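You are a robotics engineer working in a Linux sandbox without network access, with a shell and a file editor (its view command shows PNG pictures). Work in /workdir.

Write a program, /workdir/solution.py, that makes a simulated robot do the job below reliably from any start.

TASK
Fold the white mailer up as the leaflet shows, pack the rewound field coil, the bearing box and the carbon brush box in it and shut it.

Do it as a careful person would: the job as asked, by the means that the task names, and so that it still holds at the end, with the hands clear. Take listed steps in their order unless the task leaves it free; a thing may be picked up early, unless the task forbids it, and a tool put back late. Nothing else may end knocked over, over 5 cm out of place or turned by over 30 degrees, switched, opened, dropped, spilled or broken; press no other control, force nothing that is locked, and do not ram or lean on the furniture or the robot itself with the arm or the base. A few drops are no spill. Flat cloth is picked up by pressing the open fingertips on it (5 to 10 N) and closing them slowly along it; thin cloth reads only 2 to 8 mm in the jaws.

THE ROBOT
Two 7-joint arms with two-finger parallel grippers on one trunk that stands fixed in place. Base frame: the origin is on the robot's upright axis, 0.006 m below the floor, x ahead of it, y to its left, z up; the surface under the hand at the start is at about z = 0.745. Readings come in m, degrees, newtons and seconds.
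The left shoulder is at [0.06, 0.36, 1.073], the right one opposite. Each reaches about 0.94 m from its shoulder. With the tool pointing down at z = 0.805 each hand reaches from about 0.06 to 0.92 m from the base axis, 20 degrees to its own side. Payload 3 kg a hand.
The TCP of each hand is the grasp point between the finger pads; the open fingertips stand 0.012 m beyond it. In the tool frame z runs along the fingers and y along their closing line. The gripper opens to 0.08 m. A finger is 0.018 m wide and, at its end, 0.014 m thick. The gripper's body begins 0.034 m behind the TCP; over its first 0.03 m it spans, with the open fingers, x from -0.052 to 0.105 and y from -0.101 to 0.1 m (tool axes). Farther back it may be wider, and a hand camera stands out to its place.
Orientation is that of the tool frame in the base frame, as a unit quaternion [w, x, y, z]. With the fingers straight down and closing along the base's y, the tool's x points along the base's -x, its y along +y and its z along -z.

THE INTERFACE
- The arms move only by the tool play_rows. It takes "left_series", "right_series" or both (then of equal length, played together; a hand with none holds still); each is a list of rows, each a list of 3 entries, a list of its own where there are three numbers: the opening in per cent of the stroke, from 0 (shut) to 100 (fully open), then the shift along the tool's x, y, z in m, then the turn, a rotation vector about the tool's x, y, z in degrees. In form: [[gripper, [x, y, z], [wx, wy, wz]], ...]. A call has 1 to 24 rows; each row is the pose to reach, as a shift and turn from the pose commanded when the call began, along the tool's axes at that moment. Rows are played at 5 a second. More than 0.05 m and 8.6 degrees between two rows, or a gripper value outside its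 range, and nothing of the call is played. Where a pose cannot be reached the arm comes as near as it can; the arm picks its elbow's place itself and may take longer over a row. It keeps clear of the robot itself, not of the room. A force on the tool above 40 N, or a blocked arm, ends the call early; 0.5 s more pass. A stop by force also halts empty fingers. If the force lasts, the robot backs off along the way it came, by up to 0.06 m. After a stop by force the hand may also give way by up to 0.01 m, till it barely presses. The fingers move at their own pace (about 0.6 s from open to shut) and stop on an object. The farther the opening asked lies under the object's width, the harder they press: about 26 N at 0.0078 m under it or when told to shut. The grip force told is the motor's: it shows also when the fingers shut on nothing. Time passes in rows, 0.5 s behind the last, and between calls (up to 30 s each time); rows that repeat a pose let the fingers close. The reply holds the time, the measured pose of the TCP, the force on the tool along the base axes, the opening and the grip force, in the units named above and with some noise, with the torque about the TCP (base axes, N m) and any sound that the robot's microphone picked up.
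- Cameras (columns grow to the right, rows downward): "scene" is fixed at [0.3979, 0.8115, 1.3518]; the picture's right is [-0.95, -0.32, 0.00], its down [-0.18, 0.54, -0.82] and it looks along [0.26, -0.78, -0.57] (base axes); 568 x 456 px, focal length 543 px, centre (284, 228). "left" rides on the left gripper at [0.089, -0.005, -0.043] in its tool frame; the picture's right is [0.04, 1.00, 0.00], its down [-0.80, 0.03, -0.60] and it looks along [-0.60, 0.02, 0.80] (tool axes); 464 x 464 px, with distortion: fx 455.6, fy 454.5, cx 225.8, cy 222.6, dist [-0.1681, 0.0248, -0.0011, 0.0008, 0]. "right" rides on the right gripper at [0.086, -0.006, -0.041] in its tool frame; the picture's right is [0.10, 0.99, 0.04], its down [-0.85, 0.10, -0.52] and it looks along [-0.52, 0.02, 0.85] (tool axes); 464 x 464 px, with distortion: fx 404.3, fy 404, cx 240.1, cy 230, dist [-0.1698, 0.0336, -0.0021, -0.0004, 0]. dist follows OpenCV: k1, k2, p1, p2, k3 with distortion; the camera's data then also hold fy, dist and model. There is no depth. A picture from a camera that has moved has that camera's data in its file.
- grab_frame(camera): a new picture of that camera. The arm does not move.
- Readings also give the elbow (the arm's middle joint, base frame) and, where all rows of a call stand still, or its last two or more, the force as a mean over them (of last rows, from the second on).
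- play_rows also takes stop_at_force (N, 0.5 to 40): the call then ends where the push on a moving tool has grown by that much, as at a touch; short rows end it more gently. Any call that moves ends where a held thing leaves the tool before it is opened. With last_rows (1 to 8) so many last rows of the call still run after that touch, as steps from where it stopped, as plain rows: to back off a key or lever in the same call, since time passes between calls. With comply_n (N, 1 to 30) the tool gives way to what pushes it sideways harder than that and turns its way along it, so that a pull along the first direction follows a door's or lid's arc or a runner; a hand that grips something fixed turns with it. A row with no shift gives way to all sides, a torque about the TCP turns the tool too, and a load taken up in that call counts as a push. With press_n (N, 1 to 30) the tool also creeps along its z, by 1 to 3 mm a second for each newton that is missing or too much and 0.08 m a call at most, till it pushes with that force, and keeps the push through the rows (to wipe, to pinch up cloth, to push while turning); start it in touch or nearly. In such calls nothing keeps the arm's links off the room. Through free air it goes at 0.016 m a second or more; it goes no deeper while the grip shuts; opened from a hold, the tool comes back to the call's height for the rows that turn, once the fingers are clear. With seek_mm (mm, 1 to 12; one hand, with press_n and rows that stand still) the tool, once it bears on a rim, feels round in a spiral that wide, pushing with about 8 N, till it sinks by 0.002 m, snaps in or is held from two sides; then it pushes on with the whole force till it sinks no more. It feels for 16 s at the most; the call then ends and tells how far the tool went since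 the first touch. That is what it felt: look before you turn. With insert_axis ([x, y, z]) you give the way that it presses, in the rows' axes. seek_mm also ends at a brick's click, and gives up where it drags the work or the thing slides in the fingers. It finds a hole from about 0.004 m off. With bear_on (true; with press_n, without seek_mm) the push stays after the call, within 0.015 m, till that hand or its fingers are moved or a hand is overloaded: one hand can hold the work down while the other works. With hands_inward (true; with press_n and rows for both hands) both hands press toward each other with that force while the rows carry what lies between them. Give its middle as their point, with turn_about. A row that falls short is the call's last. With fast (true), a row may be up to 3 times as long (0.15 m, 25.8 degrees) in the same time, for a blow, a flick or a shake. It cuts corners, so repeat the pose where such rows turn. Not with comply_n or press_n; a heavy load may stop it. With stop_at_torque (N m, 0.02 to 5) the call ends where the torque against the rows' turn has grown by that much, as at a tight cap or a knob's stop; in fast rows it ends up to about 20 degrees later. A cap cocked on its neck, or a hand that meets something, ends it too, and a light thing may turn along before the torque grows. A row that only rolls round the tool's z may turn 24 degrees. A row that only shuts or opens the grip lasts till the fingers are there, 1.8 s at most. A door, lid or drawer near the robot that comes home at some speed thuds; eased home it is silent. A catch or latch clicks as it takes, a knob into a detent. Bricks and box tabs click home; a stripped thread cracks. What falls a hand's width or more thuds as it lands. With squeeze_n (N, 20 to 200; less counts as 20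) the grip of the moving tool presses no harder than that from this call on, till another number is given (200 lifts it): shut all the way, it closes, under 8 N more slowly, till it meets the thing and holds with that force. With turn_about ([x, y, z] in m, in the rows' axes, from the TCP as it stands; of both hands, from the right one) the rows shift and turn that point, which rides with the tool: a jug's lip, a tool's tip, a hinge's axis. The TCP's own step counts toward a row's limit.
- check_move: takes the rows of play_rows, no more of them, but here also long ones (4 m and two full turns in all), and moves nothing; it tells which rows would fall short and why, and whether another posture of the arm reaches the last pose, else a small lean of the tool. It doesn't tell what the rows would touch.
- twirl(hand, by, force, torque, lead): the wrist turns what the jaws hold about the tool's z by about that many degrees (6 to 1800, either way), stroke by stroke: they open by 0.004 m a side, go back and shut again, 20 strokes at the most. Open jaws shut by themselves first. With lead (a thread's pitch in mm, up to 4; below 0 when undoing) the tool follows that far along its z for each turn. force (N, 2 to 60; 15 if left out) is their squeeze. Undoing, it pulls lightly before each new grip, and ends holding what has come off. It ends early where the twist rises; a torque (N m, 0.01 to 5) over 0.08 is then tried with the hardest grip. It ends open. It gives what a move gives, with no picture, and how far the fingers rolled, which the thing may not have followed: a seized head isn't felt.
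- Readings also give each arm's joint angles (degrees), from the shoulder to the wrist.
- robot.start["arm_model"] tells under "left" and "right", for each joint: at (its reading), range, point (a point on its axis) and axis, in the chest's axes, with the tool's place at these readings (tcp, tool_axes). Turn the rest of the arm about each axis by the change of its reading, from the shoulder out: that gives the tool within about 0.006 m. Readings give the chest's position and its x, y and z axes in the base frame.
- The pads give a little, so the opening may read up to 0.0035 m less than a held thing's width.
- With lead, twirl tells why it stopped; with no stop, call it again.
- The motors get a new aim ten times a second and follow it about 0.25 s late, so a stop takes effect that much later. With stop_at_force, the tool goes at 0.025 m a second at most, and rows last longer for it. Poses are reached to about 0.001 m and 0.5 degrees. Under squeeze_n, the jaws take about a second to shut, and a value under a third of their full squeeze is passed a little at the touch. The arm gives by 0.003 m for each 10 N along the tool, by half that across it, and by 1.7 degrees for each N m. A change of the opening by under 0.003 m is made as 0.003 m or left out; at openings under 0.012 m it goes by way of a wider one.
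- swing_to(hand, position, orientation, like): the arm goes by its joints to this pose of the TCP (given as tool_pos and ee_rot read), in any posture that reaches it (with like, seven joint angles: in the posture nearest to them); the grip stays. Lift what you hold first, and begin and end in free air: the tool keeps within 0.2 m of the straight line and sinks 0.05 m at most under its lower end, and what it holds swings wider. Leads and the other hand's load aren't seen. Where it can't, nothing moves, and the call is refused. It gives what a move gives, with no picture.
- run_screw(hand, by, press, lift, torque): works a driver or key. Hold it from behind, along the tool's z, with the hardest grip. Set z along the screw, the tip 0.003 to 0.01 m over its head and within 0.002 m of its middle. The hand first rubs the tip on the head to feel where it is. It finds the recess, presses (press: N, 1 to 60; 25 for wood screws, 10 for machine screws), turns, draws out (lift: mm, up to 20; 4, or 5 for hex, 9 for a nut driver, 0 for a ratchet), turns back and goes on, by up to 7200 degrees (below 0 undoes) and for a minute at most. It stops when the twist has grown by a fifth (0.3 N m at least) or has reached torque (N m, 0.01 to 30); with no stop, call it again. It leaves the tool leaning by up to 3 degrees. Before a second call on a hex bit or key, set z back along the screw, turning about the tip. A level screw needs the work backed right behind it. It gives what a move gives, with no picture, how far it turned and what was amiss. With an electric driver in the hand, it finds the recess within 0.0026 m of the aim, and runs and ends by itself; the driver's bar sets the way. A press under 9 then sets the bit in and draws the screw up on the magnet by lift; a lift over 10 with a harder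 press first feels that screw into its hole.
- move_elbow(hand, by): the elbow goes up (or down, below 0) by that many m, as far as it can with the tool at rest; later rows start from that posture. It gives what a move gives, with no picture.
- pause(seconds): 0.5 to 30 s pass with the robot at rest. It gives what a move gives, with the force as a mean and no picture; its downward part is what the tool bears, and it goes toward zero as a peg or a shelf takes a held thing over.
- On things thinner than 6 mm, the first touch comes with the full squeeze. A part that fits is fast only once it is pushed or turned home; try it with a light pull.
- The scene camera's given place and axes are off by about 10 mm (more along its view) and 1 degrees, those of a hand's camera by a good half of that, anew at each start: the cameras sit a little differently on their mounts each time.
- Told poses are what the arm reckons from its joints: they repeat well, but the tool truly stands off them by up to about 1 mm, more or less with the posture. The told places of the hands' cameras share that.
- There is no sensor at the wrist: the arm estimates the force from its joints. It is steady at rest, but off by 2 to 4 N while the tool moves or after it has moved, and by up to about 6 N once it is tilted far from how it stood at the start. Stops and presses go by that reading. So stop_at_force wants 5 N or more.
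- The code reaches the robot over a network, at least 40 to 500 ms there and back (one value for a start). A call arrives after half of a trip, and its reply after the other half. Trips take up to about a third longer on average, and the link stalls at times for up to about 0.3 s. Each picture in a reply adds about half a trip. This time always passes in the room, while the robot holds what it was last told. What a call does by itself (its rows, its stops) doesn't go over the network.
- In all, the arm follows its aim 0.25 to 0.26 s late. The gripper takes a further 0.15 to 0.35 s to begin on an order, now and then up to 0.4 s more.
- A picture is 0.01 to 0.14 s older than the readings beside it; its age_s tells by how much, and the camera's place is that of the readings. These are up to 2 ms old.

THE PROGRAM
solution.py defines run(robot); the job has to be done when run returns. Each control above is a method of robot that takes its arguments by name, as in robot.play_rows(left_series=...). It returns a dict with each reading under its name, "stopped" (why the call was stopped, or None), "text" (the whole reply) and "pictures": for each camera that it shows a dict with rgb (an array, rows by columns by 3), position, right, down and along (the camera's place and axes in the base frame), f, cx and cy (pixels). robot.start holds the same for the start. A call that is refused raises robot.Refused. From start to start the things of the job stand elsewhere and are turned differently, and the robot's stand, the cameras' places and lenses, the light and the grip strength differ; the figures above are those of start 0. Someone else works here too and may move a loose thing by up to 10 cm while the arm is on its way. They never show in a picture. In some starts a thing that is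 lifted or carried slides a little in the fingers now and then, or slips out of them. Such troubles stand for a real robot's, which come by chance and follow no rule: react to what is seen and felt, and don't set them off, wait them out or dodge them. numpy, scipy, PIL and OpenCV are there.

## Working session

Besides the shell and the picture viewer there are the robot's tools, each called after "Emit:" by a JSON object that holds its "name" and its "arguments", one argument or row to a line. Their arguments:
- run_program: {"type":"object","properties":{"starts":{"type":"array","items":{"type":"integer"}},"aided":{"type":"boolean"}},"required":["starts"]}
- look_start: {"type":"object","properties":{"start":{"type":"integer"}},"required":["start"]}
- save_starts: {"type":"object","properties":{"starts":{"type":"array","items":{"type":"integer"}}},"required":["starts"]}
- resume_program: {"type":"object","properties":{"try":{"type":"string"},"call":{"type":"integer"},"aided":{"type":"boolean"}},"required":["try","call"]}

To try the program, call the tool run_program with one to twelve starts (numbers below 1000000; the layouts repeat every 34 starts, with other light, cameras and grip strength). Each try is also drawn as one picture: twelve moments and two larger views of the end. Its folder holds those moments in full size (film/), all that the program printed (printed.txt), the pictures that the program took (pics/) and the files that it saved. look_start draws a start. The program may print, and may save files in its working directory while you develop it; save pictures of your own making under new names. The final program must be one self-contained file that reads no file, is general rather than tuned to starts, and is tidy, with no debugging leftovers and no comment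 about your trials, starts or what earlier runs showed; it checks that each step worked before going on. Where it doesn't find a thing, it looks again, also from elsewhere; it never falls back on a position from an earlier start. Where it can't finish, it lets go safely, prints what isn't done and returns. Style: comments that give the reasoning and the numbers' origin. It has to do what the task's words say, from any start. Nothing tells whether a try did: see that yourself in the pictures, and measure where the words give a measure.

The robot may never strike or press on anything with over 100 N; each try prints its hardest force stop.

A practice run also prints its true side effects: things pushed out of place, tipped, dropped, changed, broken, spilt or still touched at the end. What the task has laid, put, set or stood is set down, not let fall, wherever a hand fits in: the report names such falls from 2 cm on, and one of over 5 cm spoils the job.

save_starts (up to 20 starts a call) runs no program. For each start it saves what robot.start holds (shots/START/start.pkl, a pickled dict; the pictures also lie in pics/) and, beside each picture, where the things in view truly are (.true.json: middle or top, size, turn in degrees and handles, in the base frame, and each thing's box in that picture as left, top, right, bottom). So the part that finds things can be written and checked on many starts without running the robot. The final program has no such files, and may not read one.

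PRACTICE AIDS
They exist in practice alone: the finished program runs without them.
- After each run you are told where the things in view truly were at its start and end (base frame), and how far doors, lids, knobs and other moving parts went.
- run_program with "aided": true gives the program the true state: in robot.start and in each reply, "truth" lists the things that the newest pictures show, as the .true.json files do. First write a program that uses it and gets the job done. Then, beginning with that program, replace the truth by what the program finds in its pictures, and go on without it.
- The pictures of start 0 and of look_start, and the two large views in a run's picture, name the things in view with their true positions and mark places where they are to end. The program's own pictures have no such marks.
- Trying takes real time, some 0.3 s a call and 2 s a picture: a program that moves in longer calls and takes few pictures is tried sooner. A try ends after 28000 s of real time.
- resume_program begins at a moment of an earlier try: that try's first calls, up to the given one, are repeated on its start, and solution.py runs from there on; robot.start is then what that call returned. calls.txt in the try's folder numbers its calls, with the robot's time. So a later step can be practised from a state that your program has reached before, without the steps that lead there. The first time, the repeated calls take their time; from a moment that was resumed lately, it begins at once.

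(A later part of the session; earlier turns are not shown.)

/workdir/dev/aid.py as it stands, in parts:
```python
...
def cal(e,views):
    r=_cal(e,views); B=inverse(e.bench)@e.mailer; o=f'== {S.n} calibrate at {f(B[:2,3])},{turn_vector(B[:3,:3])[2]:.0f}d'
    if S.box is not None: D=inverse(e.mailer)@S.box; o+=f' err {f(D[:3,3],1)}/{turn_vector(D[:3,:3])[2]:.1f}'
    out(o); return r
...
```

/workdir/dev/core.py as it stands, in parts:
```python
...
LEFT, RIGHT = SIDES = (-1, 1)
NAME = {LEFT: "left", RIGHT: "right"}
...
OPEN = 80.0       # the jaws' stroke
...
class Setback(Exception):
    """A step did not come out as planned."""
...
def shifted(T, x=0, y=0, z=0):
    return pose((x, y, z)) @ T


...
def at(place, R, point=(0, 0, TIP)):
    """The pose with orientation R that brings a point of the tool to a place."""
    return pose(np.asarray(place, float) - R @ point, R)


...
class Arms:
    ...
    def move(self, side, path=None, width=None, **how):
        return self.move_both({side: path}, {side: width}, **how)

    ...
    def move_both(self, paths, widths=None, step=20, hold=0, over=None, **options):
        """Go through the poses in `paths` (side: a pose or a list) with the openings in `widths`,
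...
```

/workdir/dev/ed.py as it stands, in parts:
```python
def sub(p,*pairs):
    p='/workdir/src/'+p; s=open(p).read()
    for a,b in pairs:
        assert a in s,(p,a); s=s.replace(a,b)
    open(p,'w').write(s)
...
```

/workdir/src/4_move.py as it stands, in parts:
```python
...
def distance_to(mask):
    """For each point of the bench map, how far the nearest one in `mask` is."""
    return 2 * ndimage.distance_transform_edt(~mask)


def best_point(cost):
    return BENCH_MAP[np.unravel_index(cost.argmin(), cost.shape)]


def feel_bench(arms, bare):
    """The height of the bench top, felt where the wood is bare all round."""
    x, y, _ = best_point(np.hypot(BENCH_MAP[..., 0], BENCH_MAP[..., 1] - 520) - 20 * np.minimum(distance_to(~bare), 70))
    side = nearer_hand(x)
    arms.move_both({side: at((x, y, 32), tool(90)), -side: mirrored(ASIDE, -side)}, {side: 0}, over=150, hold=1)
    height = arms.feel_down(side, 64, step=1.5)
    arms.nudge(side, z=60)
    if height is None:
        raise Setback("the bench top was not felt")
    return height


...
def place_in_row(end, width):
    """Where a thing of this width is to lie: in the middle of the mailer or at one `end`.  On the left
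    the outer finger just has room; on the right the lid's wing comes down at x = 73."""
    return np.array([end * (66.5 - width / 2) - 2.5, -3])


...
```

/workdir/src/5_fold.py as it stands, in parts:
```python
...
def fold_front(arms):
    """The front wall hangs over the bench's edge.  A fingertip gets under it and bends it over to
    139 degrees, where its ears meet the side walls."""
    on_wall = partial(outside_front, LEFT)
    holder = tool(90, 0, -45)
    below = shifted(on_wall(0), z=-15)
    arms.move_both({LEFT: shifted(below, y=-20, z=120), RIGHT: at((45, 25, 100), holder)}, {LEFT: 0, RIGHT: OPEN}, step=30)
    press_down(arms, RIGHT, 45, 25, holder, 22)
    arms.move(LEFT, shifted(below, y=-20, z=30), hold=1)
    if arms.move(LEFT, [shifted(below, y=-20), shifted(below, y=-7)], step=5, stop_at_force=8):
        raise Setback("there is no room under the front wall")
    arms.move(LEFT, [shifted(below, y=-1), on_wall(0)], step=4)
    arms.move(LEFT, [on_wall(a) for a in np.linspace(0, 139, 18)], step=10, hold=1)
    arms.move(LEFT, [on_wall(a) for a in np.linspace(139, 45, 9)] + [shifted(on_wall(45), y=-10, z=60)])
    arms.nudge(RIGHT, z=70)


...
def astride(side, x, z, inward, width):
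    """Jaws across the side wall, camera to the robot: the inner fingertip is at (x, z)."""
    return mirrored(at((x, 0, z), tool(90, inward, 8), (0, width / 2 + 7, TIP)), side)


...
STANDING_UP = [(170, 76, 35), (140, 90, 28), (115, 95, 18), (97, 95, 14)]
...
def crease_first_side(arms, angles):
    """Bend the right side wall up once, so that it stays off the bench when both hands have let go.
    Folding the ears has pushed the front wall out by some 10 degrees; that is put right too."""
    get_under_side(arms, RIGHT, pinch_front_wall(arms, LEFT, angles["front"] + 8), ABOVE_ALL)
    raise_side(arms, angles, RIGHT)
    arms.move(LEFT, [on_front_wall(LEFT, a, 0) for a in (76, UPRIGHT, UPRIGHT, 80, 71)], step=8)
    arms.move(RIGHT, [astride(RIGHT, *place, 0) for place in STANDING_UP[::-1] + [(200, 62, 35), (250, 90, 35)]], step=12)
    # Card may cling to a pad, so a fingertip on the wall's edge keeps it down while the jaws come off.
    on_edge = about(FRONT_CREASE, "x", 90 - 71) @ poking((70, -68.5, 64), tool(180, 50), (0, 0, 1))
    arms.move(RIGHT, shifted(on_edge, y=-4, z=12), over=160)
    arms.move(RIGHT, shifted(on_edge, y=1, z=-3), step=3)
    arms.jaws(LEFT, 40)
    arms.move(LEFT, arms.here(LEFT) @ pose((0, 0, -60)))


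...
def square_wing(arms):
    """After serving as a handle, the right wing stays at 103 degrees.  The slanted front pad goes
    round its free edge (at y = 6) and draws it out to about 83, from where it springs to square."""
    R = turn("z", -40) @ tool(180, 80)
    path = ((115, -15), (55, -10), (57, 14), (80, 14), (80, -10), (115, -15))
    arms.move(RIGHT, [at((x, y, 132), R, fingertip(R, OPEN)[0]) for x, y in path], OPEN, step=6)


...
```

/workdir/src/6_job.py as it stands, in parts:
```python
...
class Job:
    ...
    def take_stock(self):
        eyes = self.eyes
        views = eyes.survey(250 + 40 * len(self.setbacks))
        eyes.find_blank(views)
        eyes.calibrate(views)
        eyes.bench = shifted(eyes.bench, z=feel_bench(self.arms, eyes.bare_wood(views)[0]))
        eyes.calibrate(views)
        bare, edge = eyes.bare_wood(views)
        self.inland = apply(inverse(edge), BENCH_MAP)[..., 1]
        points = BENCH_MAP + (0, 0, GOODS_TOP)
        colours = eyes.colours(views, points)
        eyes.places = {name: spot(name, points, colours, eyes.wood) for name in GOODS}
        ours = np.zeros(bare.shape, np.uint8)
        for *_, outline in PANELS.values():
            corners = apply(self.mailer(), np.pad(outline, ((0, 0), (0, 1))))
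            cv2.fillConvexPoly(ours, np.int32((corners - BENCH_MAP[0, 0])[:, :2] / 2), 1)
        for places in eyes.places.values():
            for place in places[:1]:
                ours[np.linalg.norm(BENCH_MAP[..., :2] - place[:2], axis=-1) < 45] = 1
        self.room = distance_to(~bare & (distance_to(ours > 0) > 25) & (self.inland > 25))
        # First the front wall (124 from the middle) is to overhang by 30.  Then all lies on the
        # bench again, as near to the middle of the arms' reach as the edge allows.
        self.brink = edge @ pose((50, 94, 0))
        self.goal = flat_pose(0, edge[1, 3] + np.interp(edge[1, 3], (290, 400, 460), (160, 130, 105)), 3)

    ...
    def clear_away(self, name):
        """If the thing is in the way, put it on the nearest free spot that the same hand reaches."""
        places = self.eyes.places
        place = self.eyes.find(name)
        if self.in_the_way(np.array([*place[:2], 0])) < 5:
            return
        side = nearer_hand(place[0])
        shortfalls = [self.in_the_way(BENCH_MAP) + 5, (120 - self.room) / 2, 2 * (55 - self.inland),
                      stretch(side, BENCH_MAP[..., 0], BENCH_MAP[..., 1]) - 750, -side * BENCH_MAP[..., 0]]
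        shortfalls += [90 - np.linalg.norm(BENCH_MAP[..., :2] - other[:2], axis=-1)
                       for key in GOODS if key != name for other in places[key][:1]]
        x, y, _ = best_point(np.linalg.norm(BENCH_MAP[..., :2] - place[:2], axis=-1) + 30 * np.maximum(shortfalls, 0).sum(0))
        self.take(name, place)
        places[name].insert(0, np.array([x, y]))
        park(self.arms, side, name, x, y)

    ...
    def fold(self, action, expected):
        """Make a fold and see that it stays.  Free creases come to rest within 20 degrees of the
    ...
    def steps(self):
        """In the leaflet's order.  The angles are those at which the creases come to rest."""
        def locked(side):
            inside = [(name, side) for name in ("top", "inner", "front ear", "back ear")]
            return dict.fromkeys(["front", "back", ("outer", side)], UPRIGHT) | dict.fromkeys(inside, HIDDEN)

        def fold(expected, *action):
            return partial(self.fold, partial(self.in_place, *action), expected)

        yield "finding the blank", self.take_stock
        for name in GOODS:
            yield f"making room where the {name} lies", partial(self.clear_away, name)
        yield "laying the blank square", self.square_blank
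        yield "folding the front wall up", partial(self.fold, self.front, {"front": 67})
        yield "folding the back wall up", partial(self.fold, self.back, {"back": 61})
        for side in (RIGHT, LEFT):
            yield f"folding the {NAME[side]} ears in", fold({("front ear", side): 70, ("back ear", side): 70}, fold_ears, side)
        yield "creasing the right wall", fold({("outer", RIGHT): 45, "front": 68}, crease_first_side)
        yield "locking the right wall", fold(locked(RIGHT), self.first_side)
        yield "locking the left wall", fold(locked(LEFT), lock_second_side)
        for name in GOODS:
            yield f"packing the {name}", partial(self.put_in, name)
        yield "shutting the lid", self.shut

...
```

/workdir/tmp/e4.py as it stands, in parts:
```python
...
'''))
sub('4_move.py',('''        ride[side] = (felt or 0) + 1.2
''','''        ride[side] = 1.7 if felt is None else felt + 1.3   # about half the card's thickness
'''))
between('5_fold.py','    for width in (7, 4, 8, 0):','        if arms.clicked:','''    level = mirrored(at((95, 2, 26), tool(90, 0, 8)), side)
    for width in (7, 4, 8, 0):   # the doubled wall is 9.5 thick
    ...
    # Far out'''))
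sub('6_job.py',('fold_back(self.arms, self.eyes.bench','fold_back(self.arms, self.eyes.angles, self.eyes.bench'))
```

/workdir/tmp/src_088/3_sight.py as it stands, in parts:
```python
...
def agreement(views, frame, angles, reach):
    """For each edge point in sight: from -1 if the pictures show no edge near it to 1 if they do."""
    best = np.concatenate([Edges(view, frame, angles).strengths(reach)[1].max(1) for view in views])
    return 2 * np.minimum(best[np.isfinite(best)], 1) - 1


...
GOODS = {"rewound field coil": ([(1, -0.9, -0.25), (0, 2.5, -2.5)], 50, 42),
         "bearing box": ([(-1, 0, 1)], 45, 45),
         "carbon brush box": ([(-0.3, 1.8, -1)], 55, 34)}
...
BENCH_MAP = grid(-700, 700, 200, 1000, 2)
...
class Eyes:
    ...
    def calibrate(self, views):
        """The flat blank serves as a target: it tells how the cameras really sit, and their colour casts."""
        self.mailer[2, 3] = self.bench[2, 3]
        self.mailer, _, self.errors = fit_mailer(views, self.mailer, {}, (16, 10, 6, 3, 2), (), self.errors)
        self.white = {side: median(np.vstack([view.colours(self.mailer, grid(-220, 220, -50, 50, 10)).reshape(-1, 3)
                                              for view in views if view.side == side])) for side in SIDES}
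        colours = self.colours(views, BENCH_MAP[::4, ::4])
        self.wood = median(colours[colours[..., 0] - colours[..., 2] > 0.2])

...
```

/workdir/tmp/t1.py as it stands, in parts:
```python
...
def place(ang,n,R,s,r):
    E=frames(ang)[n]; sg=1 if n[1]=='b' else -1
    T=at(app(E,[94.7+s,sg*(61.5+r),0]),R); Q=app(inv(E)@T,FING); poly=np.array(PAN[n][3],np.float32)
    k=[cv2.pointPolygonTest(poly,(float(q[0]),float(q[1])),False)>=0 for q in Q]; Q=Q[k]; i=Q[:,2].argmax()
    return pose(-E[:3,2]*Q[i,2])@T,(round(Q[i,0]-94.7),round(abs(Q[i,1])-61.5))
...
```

View /workdir/tmp/leaflets.png

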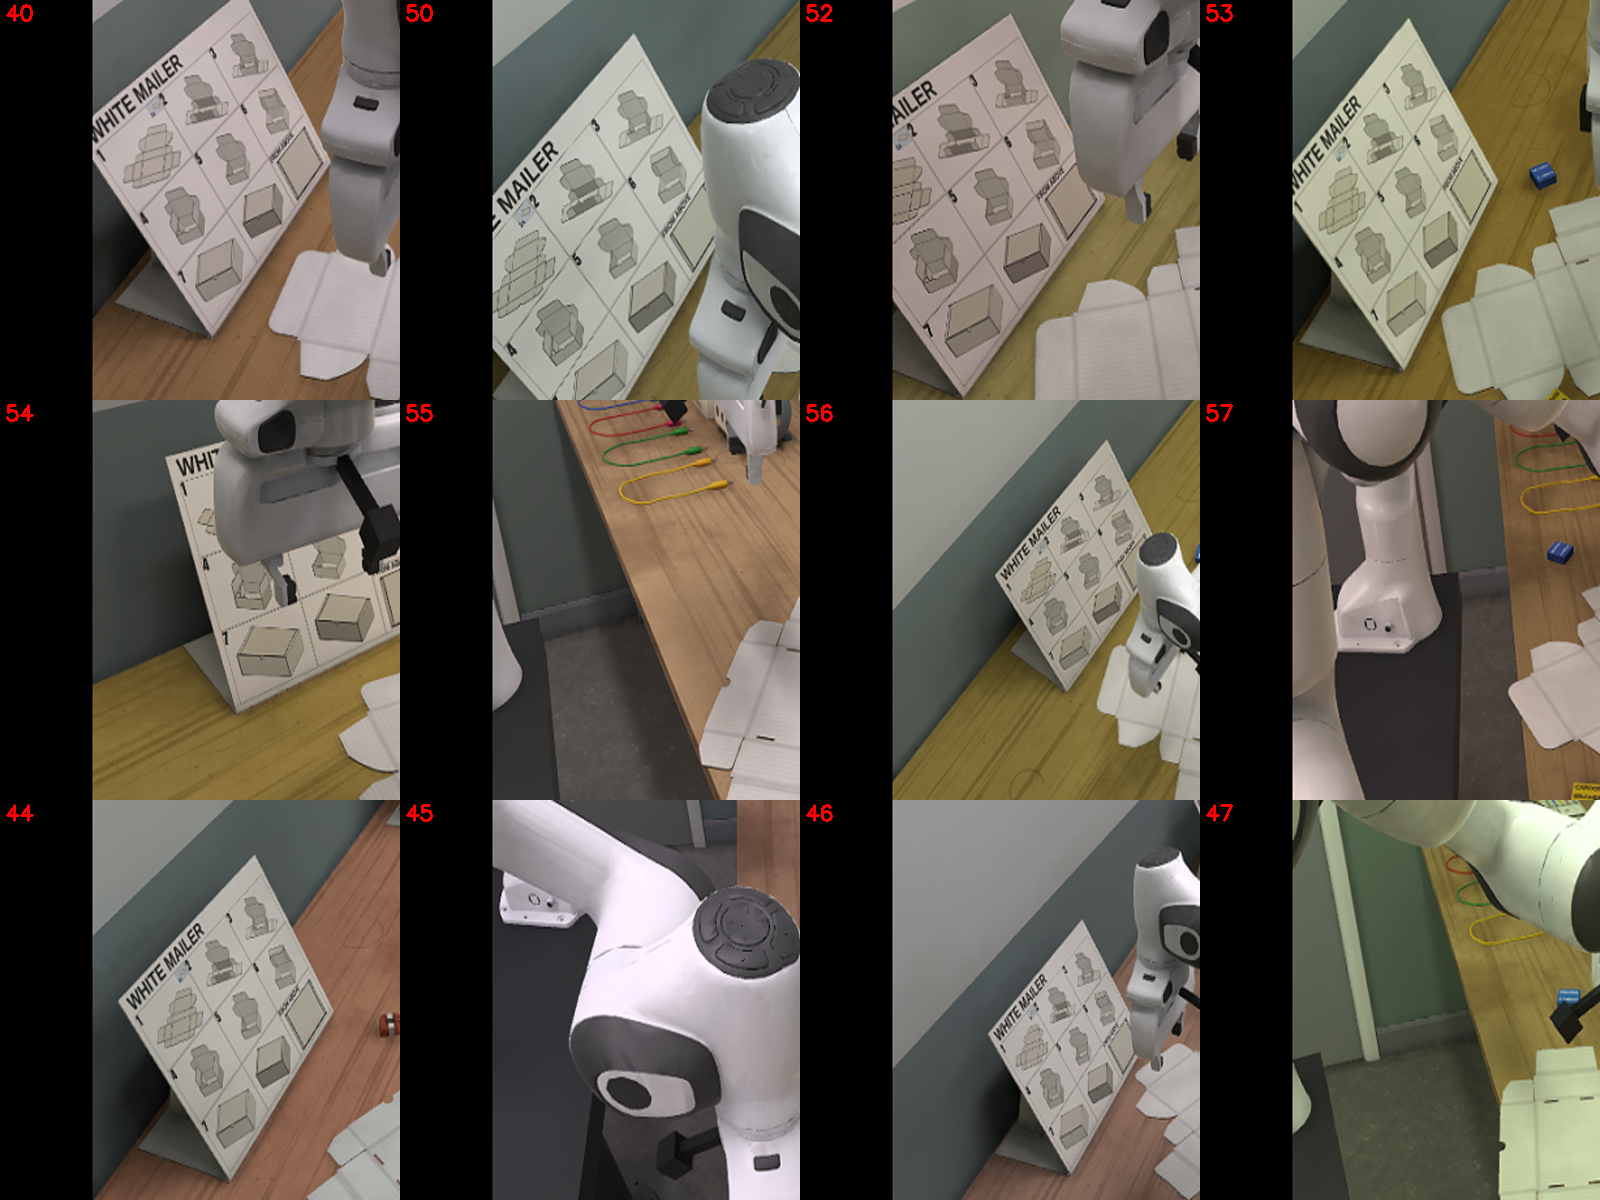

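```bash
cd /workdir && python3 - <<'E'
import sys; sys.path.insert(0,'dev')
from ed import *
sub('4_move.py',('''    x, y, _ = best_point(np.hypot(BENCH_MAP[..., 0], BENCH_MAP[..., 1] - 520) - 20 * np.minimum(distance_to(~bare), 70))
''','''    x, y, _ = best_point(distance_from((0, 520)) - 20 * np.minimum(distance_to(~bare), 70))
'''),('''def best_point(cost):''','''def distance_from(place):
    return np.linalg.norm(BENCH_MAP[..., :2] - place[:2], axis=-1)


def best_point(cost):'''),
('''    the outer finger just has room; on the right the lid's wing comes down at x = 73."""''',
 '''    the outer finger just has room; on the right the lid's wing may lean in as far as x = 73."""'''))
sub('5_fold.py',('''    arms.move_both({LEFT: shifted(below, y=-20, z=120), RIGHT: at((45, 25, 100), holder)}, {LEFT: 0, RIGHT: OPEN}, step=30)
''','''    arms.move_both({LEFT: shifted(below, y=-20, z=120), RIGHT: at((45, 25, 100), holder)},
                   {LEFT: 0, RIGHT: OPEN}, step=30)
'''),('''    arms.move(RIGHT, [astride(RIGHT, *place, 0) for place in STANDING_UP[::-1] + [(200, 62, 35), (250, 90, 35)]], step=12)
''','''    way_out = STANDING_UP[::-1] + [(200, 62, 35), (250, 90, 35)]
    arms.move(RIGHT, [astride(RIGHT, *place, 0) for place in way_out], step=12)
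'''),('''    """After serving as a handle, the right wing stays at 103 degrees.  The slanted front pad goes
    round its free edge (at y = 6) and draws it out to about 83, from where it springs to square."""
''','''    """A crease that is held bent for long keeps more of it, so the right wing leans in by 13 degrees.
    The slanted front pad goes round its free edge (at y = 6) and draws it out a little past square."""
'''))
sub('6_job.py',('ours[np.linalg.norm(BENCH_MAP[..., :2] - place[:2], axis=-1) < 45] = 1','ours[distance_from(place) < 45] = 1'),
('''        shortfalls += [90 - np.linalg.norm(BENCH_MAP[..., :2] - other[:2], axis=-1)
                       for key in GOODS if key != name for other in places[key][:1]]
''','''        shortfalls += [90 - distance_from(other) for key in GOODS if key != name for other in places[key][:1]]
'''),('best_point(np.linalg.norm(BENCH_MAP[..., :2] - place[:2], axis=-1) +','best_point(distance_from(place) +'),
('''            yield f"folding the {NAME[side]} ears in", fold({("front ear", side): 70, ("back ear", side): 70}, fold_ears, side)
''','''            ears = {("front ear", side): 70, ("back ear", side): 70}
            yield f"folding the {NAME[side]} ears in", fold(ears, fold_ears, side)
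'''))
sub('3_sight.py',('''(16, 10, 6, 3, 2), (), self.errors)
''','''(16, 10, 6, 3, 2), (), self.errors)
        if not agreement(views, self.mailer, {}, 2).mean() > 0.2:
            raise Setback("the flat blank is not to be seen")
'''))
E
sed -i "s/o=f'== {S.n} calibrate at/o=f'== {S.n} calibrate q{agreement(views,e.mailer,{},2).mean():.2f} at/" dev/aid.py; ./full; awk 'length>118 {print FILENAME":"FNR": "length}' src/*.py; python3 -c "
import sys; sys.path.insert(0,'dev'); import core, aid; print('ok')"
```

```text
ok
```

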